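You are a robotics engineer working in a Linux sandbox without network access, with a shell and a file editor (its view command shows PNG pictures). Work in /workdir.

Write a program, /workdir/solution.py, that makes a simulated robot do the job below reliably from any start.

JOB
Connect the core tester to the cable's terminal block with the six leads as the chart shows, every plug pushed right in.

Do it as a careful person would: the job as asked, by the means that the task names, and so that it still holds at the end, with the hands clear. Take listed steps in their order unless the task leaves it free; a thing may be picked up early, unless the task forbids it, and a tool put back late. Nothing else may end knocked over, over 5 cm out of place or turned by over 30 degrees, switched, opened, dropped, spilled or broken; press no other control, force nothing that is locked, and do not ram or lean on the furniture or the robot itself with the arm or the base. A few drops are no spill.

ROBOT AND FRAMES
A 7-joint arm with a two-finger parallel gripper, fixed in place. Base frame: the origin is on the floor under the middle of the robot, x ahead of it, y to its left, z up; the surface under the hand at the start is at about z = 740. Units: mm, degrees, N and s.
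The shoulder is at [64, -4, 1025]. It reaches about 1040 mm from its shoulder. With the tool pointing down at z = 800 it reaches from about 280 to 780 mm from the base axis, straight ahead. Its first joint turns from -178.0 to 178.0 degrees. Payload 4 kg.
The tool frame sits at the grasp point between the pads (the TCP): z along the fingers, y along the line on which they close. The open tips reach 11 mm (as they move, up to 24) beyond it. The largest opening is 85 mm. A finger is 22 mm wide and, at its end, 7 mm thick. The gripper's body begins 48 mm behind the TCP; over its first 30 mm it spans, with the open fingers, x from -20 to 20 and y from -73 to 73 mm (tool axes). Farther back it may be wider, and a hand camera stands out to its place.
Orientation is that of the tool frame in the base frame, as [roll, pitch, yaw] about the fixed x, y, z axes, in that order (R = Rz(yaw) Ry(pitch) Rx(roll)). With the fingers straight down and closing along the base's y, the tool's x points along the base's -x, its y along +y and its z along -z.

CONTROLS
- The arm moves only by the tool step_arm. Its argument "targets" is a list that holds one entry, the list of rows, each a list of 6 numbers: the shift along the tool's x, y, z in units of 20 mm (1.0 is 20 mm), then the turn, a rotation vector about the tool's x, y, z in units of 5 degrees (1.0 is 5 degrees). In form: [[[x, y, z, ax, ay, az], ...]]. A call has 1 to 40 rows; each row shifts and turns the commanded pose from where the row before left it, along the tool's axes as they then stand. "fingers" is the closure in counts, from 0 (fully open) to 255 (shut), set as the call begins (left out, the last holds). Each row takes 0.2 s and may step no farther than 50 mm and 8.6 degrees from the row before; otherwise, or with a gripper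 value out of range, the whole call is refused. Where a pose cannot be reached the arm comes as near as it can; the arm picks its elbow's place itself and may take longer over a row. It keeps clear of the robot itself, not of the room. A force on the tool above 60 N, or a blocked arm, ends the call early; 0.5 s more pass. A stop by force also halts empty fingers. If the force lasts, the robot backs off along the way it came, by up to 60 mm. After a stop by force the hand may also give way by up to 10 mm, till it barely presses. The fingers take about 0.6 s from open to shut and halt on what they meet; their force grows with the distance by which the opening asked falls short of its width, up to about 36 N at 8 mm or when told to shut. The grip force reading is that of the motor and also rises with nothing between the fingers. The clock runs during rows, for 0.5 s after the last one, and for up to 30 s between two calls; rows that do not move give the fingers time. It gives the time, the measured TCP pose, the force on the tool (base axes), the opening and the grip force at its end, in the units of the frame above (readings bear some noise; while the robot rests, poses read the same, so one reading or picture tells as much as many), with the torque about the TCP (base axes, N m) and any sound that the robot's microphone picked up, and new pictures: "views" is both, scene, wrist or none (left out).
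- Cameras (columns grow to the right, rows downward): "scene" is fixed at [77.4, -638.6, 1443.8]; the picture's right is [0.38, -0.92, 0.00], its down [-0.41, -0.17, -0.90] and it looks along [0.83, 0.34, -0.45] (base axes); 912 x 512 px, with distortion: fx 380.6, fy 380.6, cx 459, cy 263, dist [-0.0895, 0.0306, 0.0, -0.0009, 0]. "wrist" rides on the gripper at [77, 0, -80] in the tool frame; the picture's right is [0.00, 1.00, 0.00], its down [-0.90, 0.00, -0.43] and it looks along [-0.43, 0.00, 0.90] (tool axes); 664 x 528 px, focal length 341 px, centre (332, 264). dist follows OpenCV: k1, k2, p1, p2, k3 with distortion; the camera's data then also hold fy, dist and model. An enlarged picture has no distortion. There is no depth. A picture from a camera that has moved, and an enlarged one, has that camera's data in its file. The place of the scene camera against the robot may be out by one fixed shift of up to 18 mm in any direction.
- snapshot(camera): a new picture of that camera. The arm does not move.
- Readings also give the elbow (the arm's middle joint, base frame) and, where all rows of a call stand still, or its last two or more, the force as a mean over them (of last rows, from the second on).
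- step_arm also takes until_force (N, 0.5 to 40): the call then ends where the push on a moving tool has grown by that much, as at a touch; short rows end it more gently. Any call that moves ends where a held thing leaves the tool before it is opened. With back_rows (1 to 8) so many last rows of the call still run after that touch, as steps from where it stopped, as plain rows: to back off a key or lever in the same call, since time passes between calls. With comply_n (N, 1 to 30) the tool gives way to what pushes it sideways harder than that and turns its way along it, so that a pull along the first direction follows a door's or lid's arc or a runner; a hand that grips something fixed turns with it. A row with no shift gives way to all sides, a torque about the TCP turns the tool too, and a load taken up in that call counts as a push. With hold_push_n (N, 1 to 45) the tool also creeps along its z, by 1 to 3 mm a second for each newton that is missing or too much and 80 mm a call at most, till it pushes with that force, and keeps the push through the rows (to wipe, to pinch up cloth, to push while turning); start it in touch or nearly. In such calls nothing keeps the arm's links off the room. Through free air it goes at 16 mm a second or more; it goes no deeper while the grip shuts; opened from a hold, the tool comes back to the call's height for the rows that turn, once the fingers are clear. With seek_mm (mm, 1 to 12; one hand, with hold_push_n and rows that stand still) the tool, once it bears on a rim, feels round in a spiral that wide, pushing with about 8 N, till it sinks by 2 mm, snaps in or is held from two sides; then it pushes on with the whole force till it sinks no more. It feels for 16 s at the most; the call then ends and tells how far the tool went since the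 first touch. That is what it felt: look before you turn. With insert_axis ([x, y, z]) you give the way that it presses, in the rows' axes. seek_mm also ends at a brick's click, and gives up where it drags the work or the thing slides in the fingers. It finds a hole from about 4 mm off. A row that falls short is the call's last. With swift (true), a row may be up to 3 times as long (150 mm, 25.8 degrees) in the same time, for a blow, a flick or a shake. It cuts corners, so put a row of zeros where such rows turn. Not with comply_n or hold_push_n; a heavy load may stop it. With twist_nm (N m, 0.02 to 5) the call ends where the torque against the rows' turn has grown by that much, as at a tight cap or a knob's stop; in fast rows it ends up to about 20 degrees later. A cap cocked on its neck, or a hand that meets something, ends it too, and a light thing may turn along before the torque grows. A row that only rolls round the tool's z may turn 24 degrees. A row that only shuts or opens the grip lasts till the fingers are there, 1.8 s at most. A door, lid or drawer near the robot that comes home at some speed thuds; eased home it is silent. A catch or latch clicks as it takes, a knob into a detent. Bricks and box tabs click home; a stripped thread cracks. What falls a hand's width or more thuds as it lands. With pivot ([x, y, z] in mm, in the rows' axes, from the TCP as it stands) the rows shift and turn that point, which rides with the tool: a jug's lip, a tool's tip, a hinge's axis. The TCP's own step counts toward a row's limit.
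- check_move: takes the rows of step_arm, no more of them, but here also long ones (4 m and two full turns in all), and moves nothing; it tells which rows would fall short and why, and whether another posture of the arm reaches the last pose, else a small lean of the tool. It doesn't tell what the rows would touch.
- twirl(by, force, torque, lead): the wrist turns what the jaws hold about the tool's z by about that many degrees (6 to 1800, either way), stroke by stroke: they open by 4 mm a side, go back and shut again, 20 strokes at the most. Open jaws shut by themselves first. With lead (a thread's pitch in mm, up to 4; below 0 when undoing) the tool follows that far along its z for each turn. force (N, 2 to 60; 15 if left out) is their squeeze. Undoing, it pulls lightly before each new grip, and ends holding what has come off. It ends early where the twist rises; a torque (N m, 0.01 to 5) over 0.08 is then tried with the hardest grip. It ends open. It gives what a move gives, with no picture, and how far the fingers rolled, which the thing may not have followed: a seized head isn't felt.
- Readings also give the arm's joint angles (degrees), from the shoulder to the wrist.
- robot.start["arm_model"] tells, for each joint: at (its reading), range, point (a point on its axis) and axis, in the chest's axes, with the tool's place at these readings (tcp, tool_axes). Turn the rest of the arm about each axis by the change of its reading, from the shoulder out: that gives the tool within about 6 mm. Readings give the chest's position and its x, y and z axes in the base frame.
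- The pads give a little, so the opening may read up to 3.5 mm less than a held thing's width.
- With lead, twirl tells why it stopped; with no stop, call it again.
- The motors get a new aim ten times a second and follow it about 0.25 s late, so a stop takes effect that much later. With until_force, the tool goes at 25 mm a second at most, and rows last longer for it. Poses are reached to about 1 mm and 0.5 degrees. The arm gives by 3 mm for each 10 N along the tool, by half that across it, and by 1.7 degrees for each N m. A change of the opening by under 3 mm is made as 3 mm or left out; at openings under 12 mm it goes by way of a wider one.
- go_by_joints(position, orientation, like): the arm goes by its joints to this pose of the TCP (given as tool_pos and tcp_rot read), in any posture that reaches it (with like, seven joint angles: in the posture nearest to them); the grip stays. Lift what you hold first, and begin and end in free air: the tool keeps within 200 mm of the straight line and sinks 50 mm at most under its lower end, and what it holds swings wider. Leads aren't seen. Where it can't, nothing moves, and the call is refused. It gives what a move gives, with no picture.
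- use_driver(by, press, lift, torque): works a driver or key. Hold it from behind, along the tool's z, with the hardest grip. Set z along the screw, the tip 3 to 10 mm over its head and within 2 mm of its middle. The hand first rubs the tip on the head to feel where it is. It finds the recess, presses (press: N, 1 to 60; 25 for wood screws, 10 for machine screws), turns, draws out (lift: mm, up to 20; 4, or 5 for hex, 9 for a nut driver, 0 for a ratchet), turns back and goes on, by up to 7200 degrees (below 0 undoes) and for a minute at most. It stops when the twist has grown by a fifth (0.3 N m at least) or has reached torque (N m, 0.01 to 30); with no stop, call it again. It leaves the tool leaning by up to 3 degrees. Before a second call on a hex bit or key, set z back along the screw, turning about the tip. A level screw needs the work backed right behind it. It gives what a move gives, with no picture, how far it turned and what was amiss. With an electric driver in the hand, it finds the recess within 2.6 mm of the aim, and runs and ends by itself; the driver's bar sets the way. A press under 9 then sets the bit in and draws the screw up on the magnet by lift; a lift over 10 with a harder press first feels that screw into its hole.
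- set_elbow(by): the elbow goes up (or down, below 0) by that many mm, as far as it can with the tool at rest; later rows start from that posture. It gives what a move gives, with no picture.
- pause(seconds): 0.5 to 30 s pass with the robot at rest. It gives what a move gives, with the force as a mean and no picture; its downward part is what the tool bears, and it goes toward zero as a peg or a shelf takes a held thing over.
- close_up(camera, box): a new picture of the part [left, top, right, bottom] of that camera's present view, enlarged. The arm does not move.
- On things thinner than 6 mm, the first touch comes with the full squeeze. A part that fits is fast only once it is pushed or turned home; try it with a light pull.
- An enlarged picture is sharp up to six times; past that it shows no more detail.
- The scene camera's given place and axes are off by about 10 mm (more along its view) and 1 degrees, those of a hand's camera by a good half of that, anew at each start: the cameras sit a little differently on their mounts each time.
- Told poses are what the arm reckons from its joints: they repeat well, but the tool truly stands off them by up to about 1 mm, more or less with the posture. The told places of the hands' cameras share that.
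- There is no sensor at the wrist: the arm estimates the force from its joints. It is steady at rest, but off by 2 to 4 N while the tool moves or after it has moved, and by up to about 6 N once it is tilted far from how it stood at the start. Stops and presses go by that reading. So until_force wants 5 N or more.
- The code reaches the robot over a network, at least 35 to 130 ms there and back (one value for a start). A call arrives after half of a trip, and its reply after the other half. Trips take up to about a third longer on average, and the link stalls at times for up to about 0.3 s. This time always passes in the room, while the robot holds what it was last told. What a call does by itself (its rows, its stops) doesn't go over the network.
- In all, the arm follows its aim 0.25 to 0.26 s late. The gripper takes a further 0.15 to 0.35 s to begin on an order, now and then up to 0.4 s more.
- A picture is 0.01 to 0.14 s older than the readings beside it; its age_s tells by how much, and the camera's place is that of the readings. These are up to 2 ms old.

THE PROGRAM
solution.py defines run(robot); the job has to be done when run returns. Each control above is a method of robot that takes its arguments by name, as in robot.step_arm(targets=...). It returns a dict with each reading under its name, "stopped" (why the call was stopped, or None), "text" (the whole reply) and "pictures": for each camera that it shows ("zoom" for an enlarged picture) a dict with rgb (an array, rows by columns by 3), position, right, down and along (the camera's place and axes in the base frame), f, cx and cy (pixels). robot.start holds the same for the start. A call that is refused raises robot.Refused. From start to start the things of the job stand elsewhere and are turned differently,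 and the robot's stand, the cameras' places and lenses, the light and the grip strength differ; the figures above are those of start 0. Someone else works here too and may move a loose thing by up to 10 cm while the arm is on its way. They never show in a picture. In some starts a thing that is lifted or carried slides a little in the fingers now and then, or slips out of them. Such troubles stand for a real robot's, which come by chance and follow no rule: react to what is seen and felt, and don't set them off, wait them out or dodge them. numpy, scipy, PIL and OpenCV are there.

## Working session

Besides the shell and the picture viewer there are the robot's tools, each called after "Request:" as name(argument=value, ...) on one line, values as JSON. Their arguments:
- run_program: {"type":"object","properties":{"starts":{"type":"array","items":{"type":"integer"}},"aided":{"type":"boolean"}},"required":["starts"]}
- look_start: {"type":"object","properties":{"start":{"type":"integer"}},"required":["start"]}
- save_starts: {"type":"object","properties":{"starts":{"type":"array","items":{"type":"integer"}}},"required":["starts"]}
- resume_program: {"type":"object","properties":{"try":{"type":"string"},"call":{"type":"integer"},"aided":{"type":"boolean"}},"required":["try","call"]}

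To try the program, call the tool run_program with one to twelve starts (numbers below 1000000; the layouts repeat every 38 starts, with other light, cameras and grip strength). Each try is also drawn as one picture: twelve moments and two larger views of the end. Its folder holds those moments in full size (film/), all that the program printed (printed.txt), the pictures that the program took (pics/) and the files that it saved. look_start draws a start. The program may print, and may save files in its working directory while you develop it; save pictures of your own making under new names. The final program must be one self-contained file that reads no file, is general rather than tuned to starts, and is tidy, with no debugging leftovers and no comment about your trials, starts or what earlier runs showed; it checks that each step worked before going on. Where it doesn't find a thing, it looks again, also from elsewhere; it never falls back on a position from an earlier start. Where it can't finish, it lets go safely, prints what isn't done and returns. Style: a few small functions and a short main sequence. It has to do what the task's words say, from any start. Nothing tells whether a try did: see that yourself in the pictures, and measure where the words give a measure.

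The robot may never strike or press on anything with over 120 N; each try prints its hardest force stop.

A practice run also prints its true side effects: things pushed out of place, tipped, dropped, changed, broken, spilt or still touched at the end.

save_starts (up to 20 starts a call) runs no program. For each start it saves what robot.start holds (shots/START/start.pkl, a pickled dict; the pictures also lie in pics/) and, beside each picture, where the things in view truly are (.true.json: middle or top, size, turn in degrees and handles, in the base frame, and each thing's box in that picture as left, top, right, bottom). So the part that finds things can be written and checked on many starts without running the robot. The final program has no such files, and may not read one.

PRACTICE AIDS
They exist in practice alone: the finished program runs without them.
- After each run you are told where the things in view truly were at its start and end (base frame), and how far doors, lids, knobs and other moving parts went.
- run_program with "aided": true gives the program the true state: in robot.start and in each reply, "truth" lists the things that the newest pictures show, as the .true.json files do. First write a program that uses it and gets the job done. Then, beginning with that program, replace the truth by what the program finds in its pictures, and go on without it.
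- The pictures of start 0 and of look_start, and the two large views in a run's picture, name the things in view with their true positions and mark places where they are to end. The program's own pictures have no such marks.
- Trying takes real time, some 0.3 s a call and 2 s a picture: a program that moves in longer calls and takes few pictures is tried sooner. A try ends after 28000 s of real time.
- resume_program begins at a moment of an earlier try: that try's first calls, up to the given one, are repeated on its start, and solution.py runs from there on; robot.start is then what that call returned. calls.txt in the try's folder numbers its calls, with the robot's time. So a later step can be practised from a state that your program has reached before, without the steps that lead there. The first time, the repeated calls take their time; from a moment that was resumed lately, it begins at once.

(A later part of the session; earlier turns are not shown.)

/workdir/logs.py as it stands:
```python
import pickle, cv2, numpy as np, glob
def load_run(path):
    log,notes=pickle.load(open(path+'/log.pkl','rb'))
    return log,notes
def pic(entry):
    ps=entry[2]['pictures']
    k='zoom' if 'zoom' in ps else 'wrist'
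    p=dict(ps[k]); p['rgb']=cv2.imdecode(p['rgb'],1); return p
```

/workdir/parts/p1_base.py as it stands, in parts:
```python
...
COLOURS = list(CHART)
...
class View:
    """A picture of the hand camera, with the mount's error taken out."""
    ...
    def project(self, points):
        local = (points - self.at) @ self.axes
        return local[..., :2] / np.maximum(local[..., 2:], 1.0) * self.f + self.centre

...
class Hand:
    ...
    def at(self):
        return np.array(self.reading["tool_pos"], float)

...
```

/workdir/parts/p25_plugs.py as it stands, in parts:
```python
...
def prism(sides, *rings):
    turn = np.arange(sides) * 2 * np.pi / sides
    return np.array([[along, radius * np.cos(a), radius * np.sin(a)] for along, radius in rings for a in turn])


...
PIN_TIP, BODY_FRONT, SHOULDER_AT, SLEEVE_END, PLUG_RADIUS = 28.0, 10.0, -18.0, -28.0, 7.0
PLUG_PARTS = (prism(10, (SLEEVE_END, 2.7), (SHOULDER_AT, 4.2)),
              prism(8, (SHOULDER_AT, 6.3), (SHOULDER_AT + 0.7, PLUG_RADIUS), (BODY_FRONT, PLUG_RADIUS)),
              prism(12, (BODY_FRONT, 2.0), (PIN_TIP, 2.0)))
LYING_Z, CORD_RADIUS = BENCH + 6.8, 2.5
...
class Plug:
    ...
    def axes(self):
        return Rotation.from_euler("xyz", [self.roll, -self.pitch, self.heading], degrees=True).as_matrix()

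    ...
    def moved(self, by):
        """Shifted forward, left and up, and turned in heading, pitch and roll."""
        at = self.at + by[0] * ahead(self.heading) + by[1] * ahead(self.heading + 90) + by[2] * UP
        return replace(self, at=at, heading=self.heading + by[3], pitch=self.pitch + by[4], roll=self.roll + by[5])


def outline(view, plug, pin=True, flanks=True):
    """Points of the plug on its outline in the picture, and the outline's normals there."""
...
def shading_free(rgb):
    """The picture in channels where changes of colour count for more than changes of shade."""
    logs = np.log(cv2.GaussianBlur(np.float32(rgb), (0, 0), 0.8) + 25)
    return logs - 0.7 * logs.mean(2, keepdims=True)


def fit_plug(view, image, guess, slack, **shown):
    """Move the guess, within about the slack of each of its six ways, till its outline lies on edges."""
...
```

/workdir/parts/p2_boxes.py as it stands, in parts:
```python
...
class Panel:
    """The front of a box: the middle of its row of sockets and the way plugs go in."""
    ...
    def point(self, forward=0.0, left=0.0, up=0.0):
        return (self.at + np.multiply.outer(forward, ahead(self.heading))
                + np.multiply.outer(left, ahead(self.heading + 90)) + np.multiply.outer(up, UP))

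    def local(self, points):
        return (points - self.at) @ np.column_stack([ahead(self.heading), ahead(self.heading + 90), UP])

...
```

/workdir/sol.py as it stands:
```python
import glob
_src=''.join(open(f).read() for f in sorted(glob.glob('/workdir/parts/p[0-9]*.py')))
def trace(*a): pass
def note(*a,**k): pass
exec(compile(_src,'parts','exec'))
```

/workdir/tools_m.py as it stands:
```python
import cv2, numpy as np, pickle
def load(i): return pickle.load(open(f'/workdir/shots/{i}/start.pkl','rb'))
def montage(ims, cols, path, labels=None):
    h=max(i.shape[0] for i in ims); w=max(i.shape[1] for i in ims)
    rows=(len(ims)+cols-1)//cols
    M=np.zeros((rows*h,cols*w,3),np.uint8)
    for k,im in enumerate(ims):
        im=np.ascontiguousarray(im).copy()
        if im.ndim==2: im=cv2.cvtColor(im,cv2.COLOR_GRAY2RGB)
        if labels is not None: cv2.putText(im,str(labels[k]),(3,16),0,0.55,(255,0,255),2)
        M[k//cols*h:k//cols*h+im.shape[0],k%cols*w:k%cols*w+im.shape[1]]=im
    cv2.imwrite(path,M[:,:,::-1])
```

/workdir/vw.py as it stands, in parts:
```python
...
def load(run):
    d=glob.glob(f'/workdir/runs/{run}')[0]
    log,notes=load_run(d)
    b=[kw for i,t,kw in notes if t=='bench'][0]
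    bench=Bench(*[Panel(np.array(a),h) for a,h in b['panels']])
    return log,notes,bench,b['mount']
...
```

```bash
cd /workdir && cat > t_held3.py <<'EOF'
from vw import *
import pickle, sol
cases=pickle.load(open('tmp/held13.pkl','rb'))
ref={}
for run in {c['run'] for c in cases}:
    log,notes,bench,mount=load(run)
    for i,t,kw in notes:
        if t=='seat':
            s=Panel(**kw['socket']); T=[x for x in log[i][2].get('truth',[]) if x['name']==kw['best']['colour']+' plug']
            T=min(T,key=lambda x:np.linalg.norm(x['centre']-s.at),default=None)
            if T and np.linalg.norm(T['centre']-s.point(-10))<6: ref.setdefault((run,tuple(s.at.round())),s.local(np.array(T['centre']))+[10,0,0])
out=[]
for c in cases:
    if not(c['T'] and c['pin']): continue
    s=Panel(**c['socket']); r=ref.get((c['run'],tuple(s.at.round())))
    if r is None or abs(c['T']['tilt']-90)>2: continue
    p=dict(c['pic']['zoom']); p['rgb']=cv2.imdecode(p['rgb'],1); v=View(p,c['mount']); im=shading_free(v.rgb)
    g=Plug(**c['guess']); b=Plug(**c['best']); truth=s.local(np.array(c['T']['centre']))-r
    f=fit_plug(v,im,b,[6,1,6,2,3,8],pin=True,flanks=False)
    out.append((c['run'],g.colour,*(s.local(g.at)-truth),*(s.local(b.at)-truth),*(s.local(f.at)-truth),f.pitch-(c['T']['tilt']-90),f.fit))
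X=np.array([o[2:] for o in out]); np.set_printoptions(suppress=True,linewidth=160,precision=2)
print('guess | best | free | pitch fit',len(X)); print(np.median(X,0)); print(X.std(0))
for run in sorted({o[0] for o in out}): print(run,np.median([o[2:] for o in out if o[0]==run],0))
for col in COLOURS[:5]: print(col,np.median([o[2:] for o in out if o[1]==col],0))
EOF
python3 t_held3.py; grep -E "^   (held|hole|at|in) |^MISS|^connect|^FAILED" runs/013_start5/trace.txt | awk '/connect orange 0/&&!a{a=1;n=9} /connect red 0/{n=11} /connect yellow 1/{n=17} n>0{print; n--}' | tr -s ' ' | cut -c1-120
```

```text
guess | best | free | pitch fit 108
[-0.07 -0.05  0.1   0.89 -0.08 -0.45  2.96 -0.09 -1.98  1.09  0.82]
[0.87 0.48 0.58 1.07 0.48 0.66 1.44 0.5  0.85 1.56 0.06]
013_start0 [-0.3   0.37  0.32  0.36  0.2  -0.24  2.58  0.22 -1.98  0.9   0.76]
013_start10 [ 0.08  0.09 -0.09  1.15  0.04 -0.61  3.32 -0.1  -2.45  1.03  0.78]
013_start11 [-0.84  0.07  0.7  -0.28  0.41  0.11  1.42  0.51 -1.02  1.24  0.78]
013_start12 [-0.04 -0.36 -0.14  1.2  -0.21 -0.86  2.66 -0.19 -2.03  0.79  0.84]
013_start13 [-0.04 -0.03  0.35  0.71  0.07 -0.18  3.27  0.12 -1.97  1.22  0.8 ]
013_start2 [ 0.06 -0.46  0.09  1.63 -0.48 -0.59  3.4  -0.53 -1.94  1.26  0.83]
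013_start3 [ 0.19 -0.03 -0.17  0.99  0.14 -0.85  2.4   0.19 -1.87  1.14  0.83]
013_start5 [ 0.04 -0.19  0.05  0.88 -0.25 -0.18  3.51 -0.12 -2.54  1.02  0.84]
013_start6 [-0.01 -0.09  0.18  1.18 -0.34 -0.46  2.95 -0.39 -1.8   1.24  0.85]
013_start8 [-0.31 -0.41  0.01  0.99 -0.16 -0.8   2.52 -0.12 -2.16  1.1   0.83]
013_start9 [ 0.01  0.13  0.15  0.73  0.13 -0.18  3.06  0.35 -1.94  0.68  0.77]
red [-0.24 -0.17  0.01  1.05 -0.09 -0.6   3.21 -0.09 -2.16  1.23  0.84]
yellow [-0.3  -0.05  0.36  0.27 -0.04 -0.16  2.8  -0.02 -2.    1.09  0.77]
green [ 0.46 -0.06 -0.07  1.2  -0.03 -0.7   3.01 -0.04 -1.99  1.17  0.86]
blue [-0.03 -0.05  0.1   1.15 -0.07 -0.46  3.47 -0.03 -1.94  1.06  0.83]
white [-0.42 -0.01  0.27  0.19 -0.11 -0.32  2.1  -0.13 -1.65  0.74  0.79]
connect orange 0
 held [ 0.5 0.4 -0.6] p -1.1 fit 0.68 slid [ 0.5 0.4 -0.7] -1.2 0.67 
 hole 1.2 right -0.1 down 0.3
 at [-1.7 -0.3 -0.9]
 held [ 0.2 -0.6 0. ] p -0.5 fit 0.67 slid [ 3.4 -0.6 -0. ] -14.6 0.72 SLID
 in [ 7.7 -0.2 -7.3]
MISS
 held [-0.1 0.1 -0.6] p 2.7 fit 0.59 slid [-3.8 0.5 0.3] -28.9 0.65 SLID
 hole 0.45 right 0.0 down 0.3
connect red 0
 held [ 0.8 -0.3 -0.5] p -0.5 fit 0.72 slid [ 0.8 -0.3 -0.6] -0.5 0.72 
 hole 1.06 right 0.0 down 0.2
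 at [-1.4 0.4 -0.2]
 held [ 0.2 -0.1 -0.4] p -1.1 fit 0.7 slid [ 2.8 -0. -0.4] -13.0 0.76 SLID
 in [ 7.6 -0.1 -7.1]
MISS
 held [ 0.2 -0.1 0.1] p 2.3 fit 0.64 slid [-0.5 -0.6 -1. ] 14.5 0.75 SLID
 hole 0.29 right 0.1 down -0.2
 at [-1.5 0.1 0.1]
 held [-0.1 0.2 -0.5] p -0.7 fit 0.73 slid [-0.1 0.2 -0.5] -0.7 0.74 
connect yellow 1
 held [ 0.4 -0.4 -0.4] p -0.8 fit 0.68 slid [ 0.4 -0.4 -0.5] -0.8 0.71 
 hole 1.22 right 0.2 down 0.0
 at [-1. 0.3 -0.2]
 held [-0.2 -0. -0.5] p -1.2 fit 0.7 slid [ 2.4 -0.1 -0.6] -11.9 0.79 SLID
 in [ 7.1 -0.1 -6.4]
MISS
 held [ 1.1 0.5 -0.1] p 0.7 fit 0.59 slid [ 0.1 0. -1.2] 13.2 0.75 SLID
 hole 0.36 right 0.0 down 0.1
 at [-1.4 0.9 -0.6]
 held [ 0.3 -0.3 -0. ] p -0.3 fit 0.76 slid [ 1.3 -0.6 -0.6] 0.6 0.77 
 in [ 7. -0.1 -1.6]
connect yellow 0
 held [-0.3 0.2 -0.9] p 0.2 fit 0.67 slid [1.7 0. 0.5] -20.4 0.73 SLID
 hole 1.14 right 0.0 down 0.2
 at [-1.5 0.6 0.3]
 held [ 0.7 -0.1 0.3] p 2.2 fit 0.74 slid [-6.5 -0.1 0.2] 15.2 0.68 
```

```bash
cd /workdir && cat > t_held4.py <<'EOF'
from vw import *
import pickle, sol
cases=pickle.load(open('tmp/held13.pkl','rb'))
ref={}
for run in {c['run'] for c in cases}:
    log,notes,bench,mount=load(run)
    for i,t,kw in notes:
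        if t=='seat':
            s=Panel(**kw['socket']); T=[x for x in log[i][2].get('truth',[]) if x['name']==kw['best']['colour']+' plug']
            T=min(T,key=lambda x:np.linalg.norm(x['centre']-s.at),default=None)
            if T and np.linalg.norm(T['centre']-s.point(-10))<6: ref.setdefault((run,tuple(s.at.round())),s.local(np.array(T['centre']))+[10,0,0])
D=[]
for c in cases:
    if not(c['T'] and c['pin']): continue
    s=Panel(**c['socket']); r=ref.get((c['run'],tuple(s.at.round())))
    if r is None or abs(c['T']['tilt']-90)>2: continue
    p=dict(c['pic']['zoom']); p['rgb']=cv2.imdecode(p['rgb'],1); v=View(p,c['mount'])
    D.append((v,shading_free(v.rgb),Plug(**c['best']),s,s.local(np.array(c['T']['centre']))-r,c['T']['tilt']-90))
D=D[::2]; np.set_printoptions(suppress=True,linewidth=160,precision=2)
def ev(R=7.0,sh=-18,fr=10,tip=28,r0=2.7,r1=4.2,pr=2.0,ch=0.7,se=-28):
    sol.PLUG_PARTS=(prism(10,(se,r0),(sh,r1)),prism(8,(sh,R-ch),(sh+ch,R),(fr,R)),prism(12,(fr,pr),(tip,pr)))
    X=[]
    for v,im,b,s,t,tp in D:
        f=fit_plug(v,im,fit_plug(v,im,b,[6,1,6,2,3,8],flanks=False),[6,1,6,2,3,8],flanks=False); X.append((*(s.local(f.at)-t),f.pitch-tp,f.fit))
    X=np.array(X); return np.median(X,0),X.std(0),X[:,4].mean().round(3)
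for kw in eval(sys.argv[1]): print(kw,*ev(**kw))
EOF
time python3 t_held4.py "[{},dict(R=6.8),dict(R=6.6),dict(tip=27),dict(fr=9.5),dict(sh=-17.5),dict(r1=4.0),dict(r1=4.5),dict(r0=3.0),dict(pr=1.85),dict(ch=1.2),dict(ch=0.2)]"
```

```text
{} [ 3.4  -0.12 -2.23  1.36  0.8 ] [2.31 0.49 1.42 1.67 0.06] 0.798
{'R': 6.8} [ 1.08 -0.14 -0.67  0.49  0.83] [2.25 0.46 1.32 1.45 0.06] 0.828
{'R': 6.6} [-1.02 -0.15  0.74 -0.31  0.83] [2.35 0.45 1.31 1.7  0.05] 0.827
{'tip': 27} [ 4.95 -0.12 -3.34  3.17  0.81] [2.36 0.51 1.46 1.84 0.05] 0.806
{'fr': 9.5} [ 1.96 -0.14 -1.04  0.56  0.79] [2.4  0.47 1.5  1.41 0.06] 0.788
{'sh': -17.5} [ 1.21 -0.13 -1.15  1.03  0.88] [1.46 0.47 0.96 2.85 0.06] 0.871
{'r1': 4.0} [ 3.32 -0.12 -2.16  1.26  0.79] [2.31 0.49 1.42 1.64 0.06] 0.786
{'r1': 4.5} [ 3.53 -0.11 -2.37  1.4   0.81] [2.3  0.49 1.41 1.67 0.06] 0.818
{'r0': 3.0} [ 4.02 -0.13 -2.63  1.53  0.81] [2.44 0.49 1.52 1.63 0.06] 0.806
{'pr': 1.85} [ 3.88 -0.11 -2.59  1.81  0.76] [2.47 0.5  1.5  1.81 0.06] 0.761
{'ch': 1.2} [ 1.44 -0.13 -1.29  1.09  0.88] [1.46 0.47 0.97 2.86 0.06] 0.876
{'ch': 0.2} [ 4.64 -0.11 -2.98  1.39  0.79] [2.26 0.51 1.39 1.87 0.05] 0.78
real	0m12.435s
user	0m12.211s
sys	0m0.394s
```

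```bash
cd /workdir && cat >> t_held4.py <<'EOF'
if len(sys.argv)>2:
    P=dict(R=6.9,sh=-18,fr=10,tip=28,r0=2.9,r1=4.4,pr=2.1,ch=1.2,se=-28)
    step=dict(R=.1,sh=.3,fr=.3,tip=.4,r0=.2,r1=.15,pr=.08,ch=.25,se=1)
    def score(P):
        m,s,f=ev(**P); return f-0.004*np.hypot(m[0],m[2])**2-0.002*m[3]**2,m,s,f
    best=score(P)
    for it in range(3):
        for k in step:
            for sg in (1,-1):
                Q=dict(P); Q[k]=round(P[k]+sg*step[k],2); r=score(Q)
                if r[0]>best[0]: P,best=Q,r; break
        print(P,*best)
EOF
time python3 t_held4.py "[]" opt
```

```text
{'R': 6.8, 'sh': -17.7, 'fr': 9.7, 'tip': 28, 'r0': 2.7, 'r1': 4.4, 'pr': 2.1, 'ch': 1.2, 'se': -28} 0.8798384138544209 [-0.2  -0.17  0.31 -0.56  0.9 ] [1.73 0.45 0.89 2.74 0.13] 0.881
{'R': 6.9, 'sh': -17.7, 'fr': 9.7, 'tip': 28, 'r0': 2.7, 'r1': 4.4, 'pr': 2.1, 'ch': 1.2, 'se': -28} 0.8840737374225537 [ 0.43 -0.17 -0.18 -0.14  0.9 ] [1.62 0.46 0.88 2.79 0.13] 0.885
{'R': 7.0, 'sh': -17.7, 'fr': 9.4, 'tip': 27.6, 'r0': 2.7, 'r1': 4.4, 'pr': 2.1, 'ch': 1.2, 'se': -28} 0.8917125205291326 [ 0.9  -0.16 -0.44  0.36  0.9 ] [1.35 0.46 0.86 2.75 0.06] 0.896
real	0m45.427s
user	0m45.233s
sys	0m0.360s
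```

```bash
cd /workdir && cat >> t_held4.py <<'EOF'
def show(ks,**kw):
    ev(**kw); ims=[]
    for k in ks:
        v,im,b,s,t,tp=D[k]; f=fit_plug(v,im,b,[1.5,1,.7,2,3,8],flanks=False); o=cv2.resize(v.rgb,None,fx=2,fy=2,interpolation=cv2.INTER_CUBIC)
        pts,_=outline(v,f,flanks=False); Q=v.project(f.at+pts@f.axes.T)*2+.5
        for q in Q: cv2.circle(o,(int(q[0]*4),int(q[1]*4)),7,(255,0,255),-1,cv2.LINE_AA,2)
        c=int(Q[:,0].mean()); ims.append(o[100:960,c-190:c+190])
    cv2.imwrite('tmp/m.png',np.hstack(ims)[...,::-1])
EOF
python3 - <<'EOF'
import sys; sys.argv=['x','[]']; import os; os.chdir('/workdir'); sys.path.insert(0,'.')
exec(open('t_held4.py').read()); show([3,14,25,40],R=7.0,sh=-17.7,fr=9.5,tip=27.8,r1=4.4,pr=2.1,ch=1.2)
EOF
```

```text
(no output)
```

View /workdir/tmp/m.png

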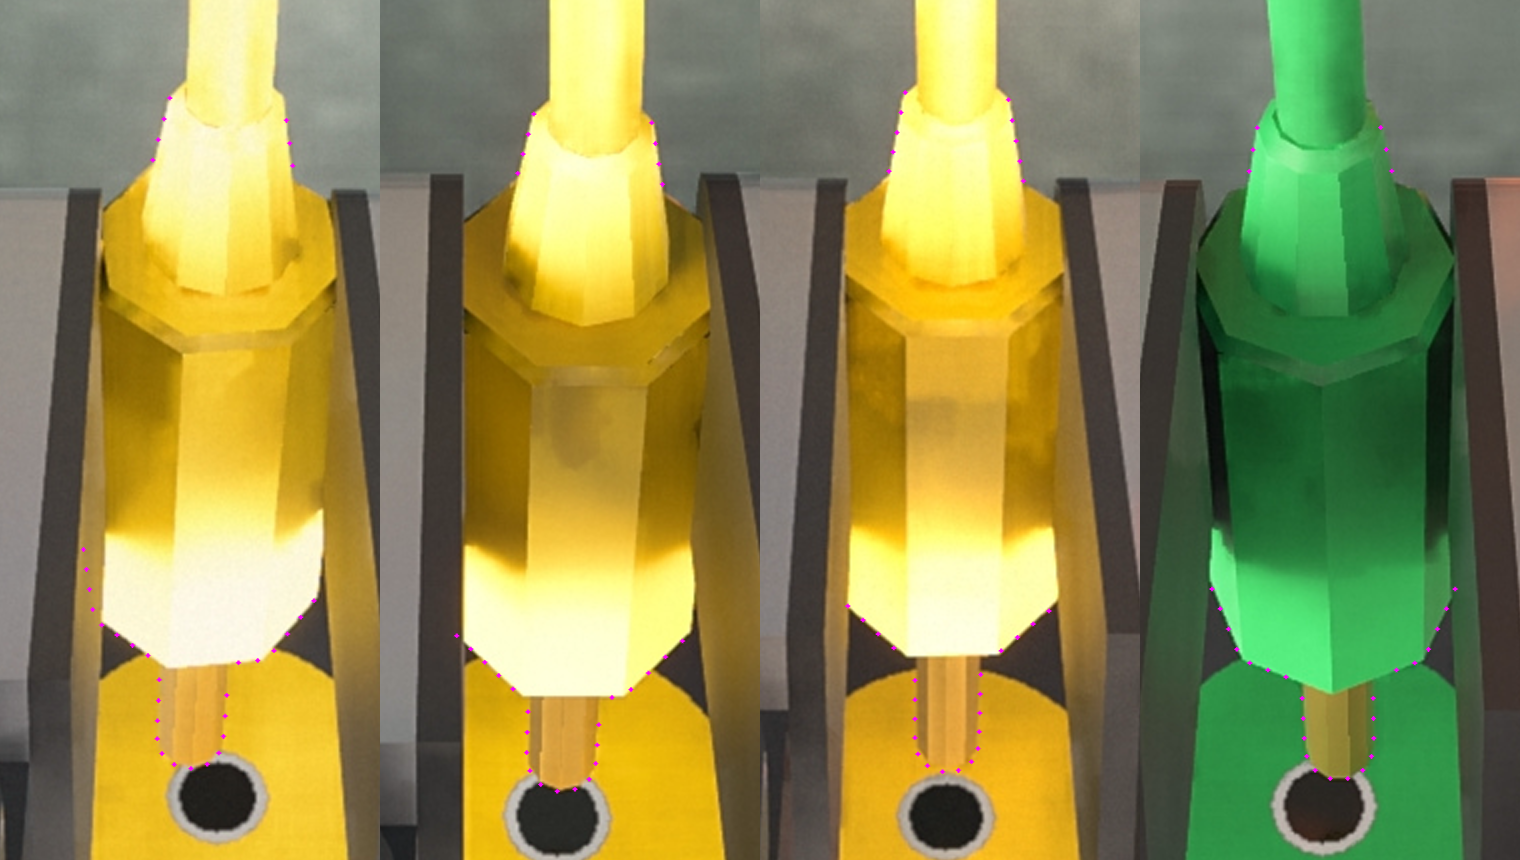

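```bash
cd /workdir && sed -i 's/^    X=\[\]$/    X=[]; sol.SHOULDER_AT=sh; sol.BODY_FRONT=fr/' t_held4.py && sed -i 's/P=dict(R=6.9,sh=-18,fr=10,tip=28,r0=2.9,r1=4.4,pr=2.1,ch=1.2,se=-28)/P=dict(R=6.9,sh=-18,fr=10,tip=28,r0=2.8,r1=4.4,pr=2.1,ch=0.7,se=-28)/; s/,ch=.25,se=1)/)/' t_held4.py && time python3 t_held4.py "[dict(R=6.8,r1=4.4,pr=2.1),dict(R=6.7,r1=4.4,pr=2.1)]" opt
```

```text
{'R': 6.8, 'r1': 4.4, 'pr': 2.1} [ 0.99 -0.15 -0.65  0.28  0.83] [2.4  0.46 1.44 1.48 0.06] 0.833
{'R': 6.7, 'r1': 4.4, 'pr': 2.1} [-0.   -0.15  0.08 -0.14  0.82] [2.29 0.46 1.34 1.47 0.06] 0.822
{'R': 6.8, 'sh': -18.3, 'fr': 9.7, 'tip': 27.6, 'r0': 2.8, 'r1': 4.25, 'pr': 2.1, 'ch': 0.7, 'se': -28} 0.8263436362548637 [ 1.51 -0.15 -0.75  0.41  0.83] [2.32 0.46 1.35 1.49 0.06] 0.838
{'R': 6.7, 'sh': -18.6, 'fr': 9.7, 'tip': 27.6, 'r0': 2.8, 'r1': 4.25, 'pr': 2.1, 'ch': 0.7, 'se': -28} 0.8315689581789261 [ 0.88 -0.15 -0.29  0.01  0.84] [2.21 0.46 1.31 1.41 0.05] 0.835
{'R': 6.7, 'sh': -18.6, 'fr': 9.7, 'tip': 27.6, 'r0': 2.8, 'r1': 4.25, 'pr': 2.1, 'ch': 0.7, 'se': -28} 0.8315689581789261 [ 0.88 -0.15 -0.29  0.01  0.84] [2.21 0.46 1.31 1.41 0.05] 0.835
real	0m41.653s
user	0m41.464s
sys	0m0.384s
```

```bash
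cd /workdir && python3 - <<'EOF'
p='parts/p25_plugs.py'; s=open(p).read()
s=s.replace('''PLUG_PARTS = (prism(10, (SLEEVE_END, 2.7), (SHOULDER_AT, 4.2)),
              prism(8, (SHOULDER_AT, 6.3), (SHOULDER_AT + 0.7, PLUG_RADIUS), (BODY_FRONT, PLUG_RADIUS)),
              prism(12, (BODY_FRONT, 2.0), (PIN_TIP, 2.0)))''','''PLUG_PARTS = (prism(10, (SLEEVE_END, 2.8), (SHOULDER_AT, 4.4)),
              prism(8, (SHOULDER_AT, 6.05), (SHOULDER_AT + 0.7, 6.75), (BODY_FRONT, 6.75)),
              prism(12, (BODY_FRONT, 2.1), (PIN_TIP, 2.1)))''')
open(p,'w').write(s)
EOF
cat > t_held5.py <<'EOF'
exec(open('t_held4.py').read().split('D=[]')[0])
R=[]
prev=None
for c in cases:
    first=prev is None or prev['run']!=c['run'] or c['i']-prev['i']>12; prev=c
    if not(c['T'] and c['pin'] and first): continue
    s=Panel(**c['socket']); r=ref.get((c['run'],tuple(s.at.round())))
    if r is None: continue
    p=dict(c['pic']['zoom']); p['rgb']=cv2.imdecode(p['rgb'],1); v=View(p,c['mount']); im=shading_free(v.rgb); g=Plug(**c['guess'])
    tp=c['T']['tilt']-90; tip=s.local(np.array(c['T']['centre']))-r+[28*np.cos(np.radians(tp)),0,28*np.sin(np.radians(tp))]
    fitted=lambda pl: fit_plug(v,im,pl,[1.5,.5,.7,2,4,8],flanks=False)
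    F=[(0,0,fitted(replace(g,roll=roll))) for roll in (0,15,30)]; roll=max(F,key=lambda f:f[2].fit)[2].roll
    for al,pi in product((-7,-3.5,0,3.5,7),(-24,-12,0,12,24)):
        F.append((al,pi,fitted(replace(g,roll=roll).moved([al,0,abs(pi)*0.12,0,pi,0]))))
    R.append((c['run'],c['i'],tp,(s.local(g.point(28))-tip),[(al,pi,f.fit,s.local(f.point(28))-tip,f.pitch-tp) for al,pi,f in F]))
pickle.dump(R,open('tmp/held5.pkl','wb'))
EOF
python3 t_held5.py; cat > t_held6.py <<'EOF'
import pickle,numpy as np
R=pickle.load(open('tmp/held5.pkl','rb')); np.set_printoptions(suppress=True,precision=2)
E=np.array([r[3] for r in R]); print('guess',len(R),E.mean(0),E.std(0))
for a,b,c in ((9,9,9),(0,0,.05),(0.005,0.002,0),(0.005,0.002,0.03),(0.01,0.003,0.03),(0.005,0.001,0.04)):
    B=[max(r[4],key=lambda f:f[2]-a*abs(f[0])-b*abs(f[1])-c*bool(f[0] or f[1])) for r in R]
    E=np.array([f[3] for f in B]); print(a,b,c,'n slid',sum(bool(f[0] or f[1]) for f in B),E.mean(0),E.std(0),[(r[0][9:],r[1],r[2],f[3].round(1).tolist(),round(f[4])) for r,f in zip(R,B) if abs(f[3][2])>2])
print([(r[2],round(max(f[2] for f in r[4][:3]),2),round(max(f[2] for f in r[4]),2)) for r in R if abs(r[2])>4])
EOF
python3 t_held6.py
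```

```text
guess 112 [-0.11 -0.07  0.16] [0.91 0.48 0.88]
9 9 9 n slid 0 [ 0.09 -0.03 -0.03] [0.91 0.57 0.75] [('13', 312, 0, [-1.6, -0.2, 3.6], 2), ('2', 318, -14, [2.2, 0.1, 3.0], 13), ('9', 466, -14, [2.2, -1.4, 4.3], 14)]
0 0 0.05 n slid 4 [ 0.04 -0.02 -0.13] [0.95 0.56 0.47] []
0.005 0.002 0 n slid 10 [ 0.05 -0.02 -0.14] [0.98 0.56 0.48] []
0.005 0.002 0.03 n slid 4 [ 0.04 -0.02 -0.13] [0.95 0.56 0.47] []
0.01 0.003 0.03 n slid 4 [ 0.04 -0.02 -0.13] [0.95 0.56 0.47] []
0.005 0.001 0.04 n slid 4 [ 0.04 -0.02 -0.13] [0.95 0.56 0.47] []
[(-14, 0.46, 0.84), (5, 0.84, 0.85), (-14, 0.39, 0.61)]
```

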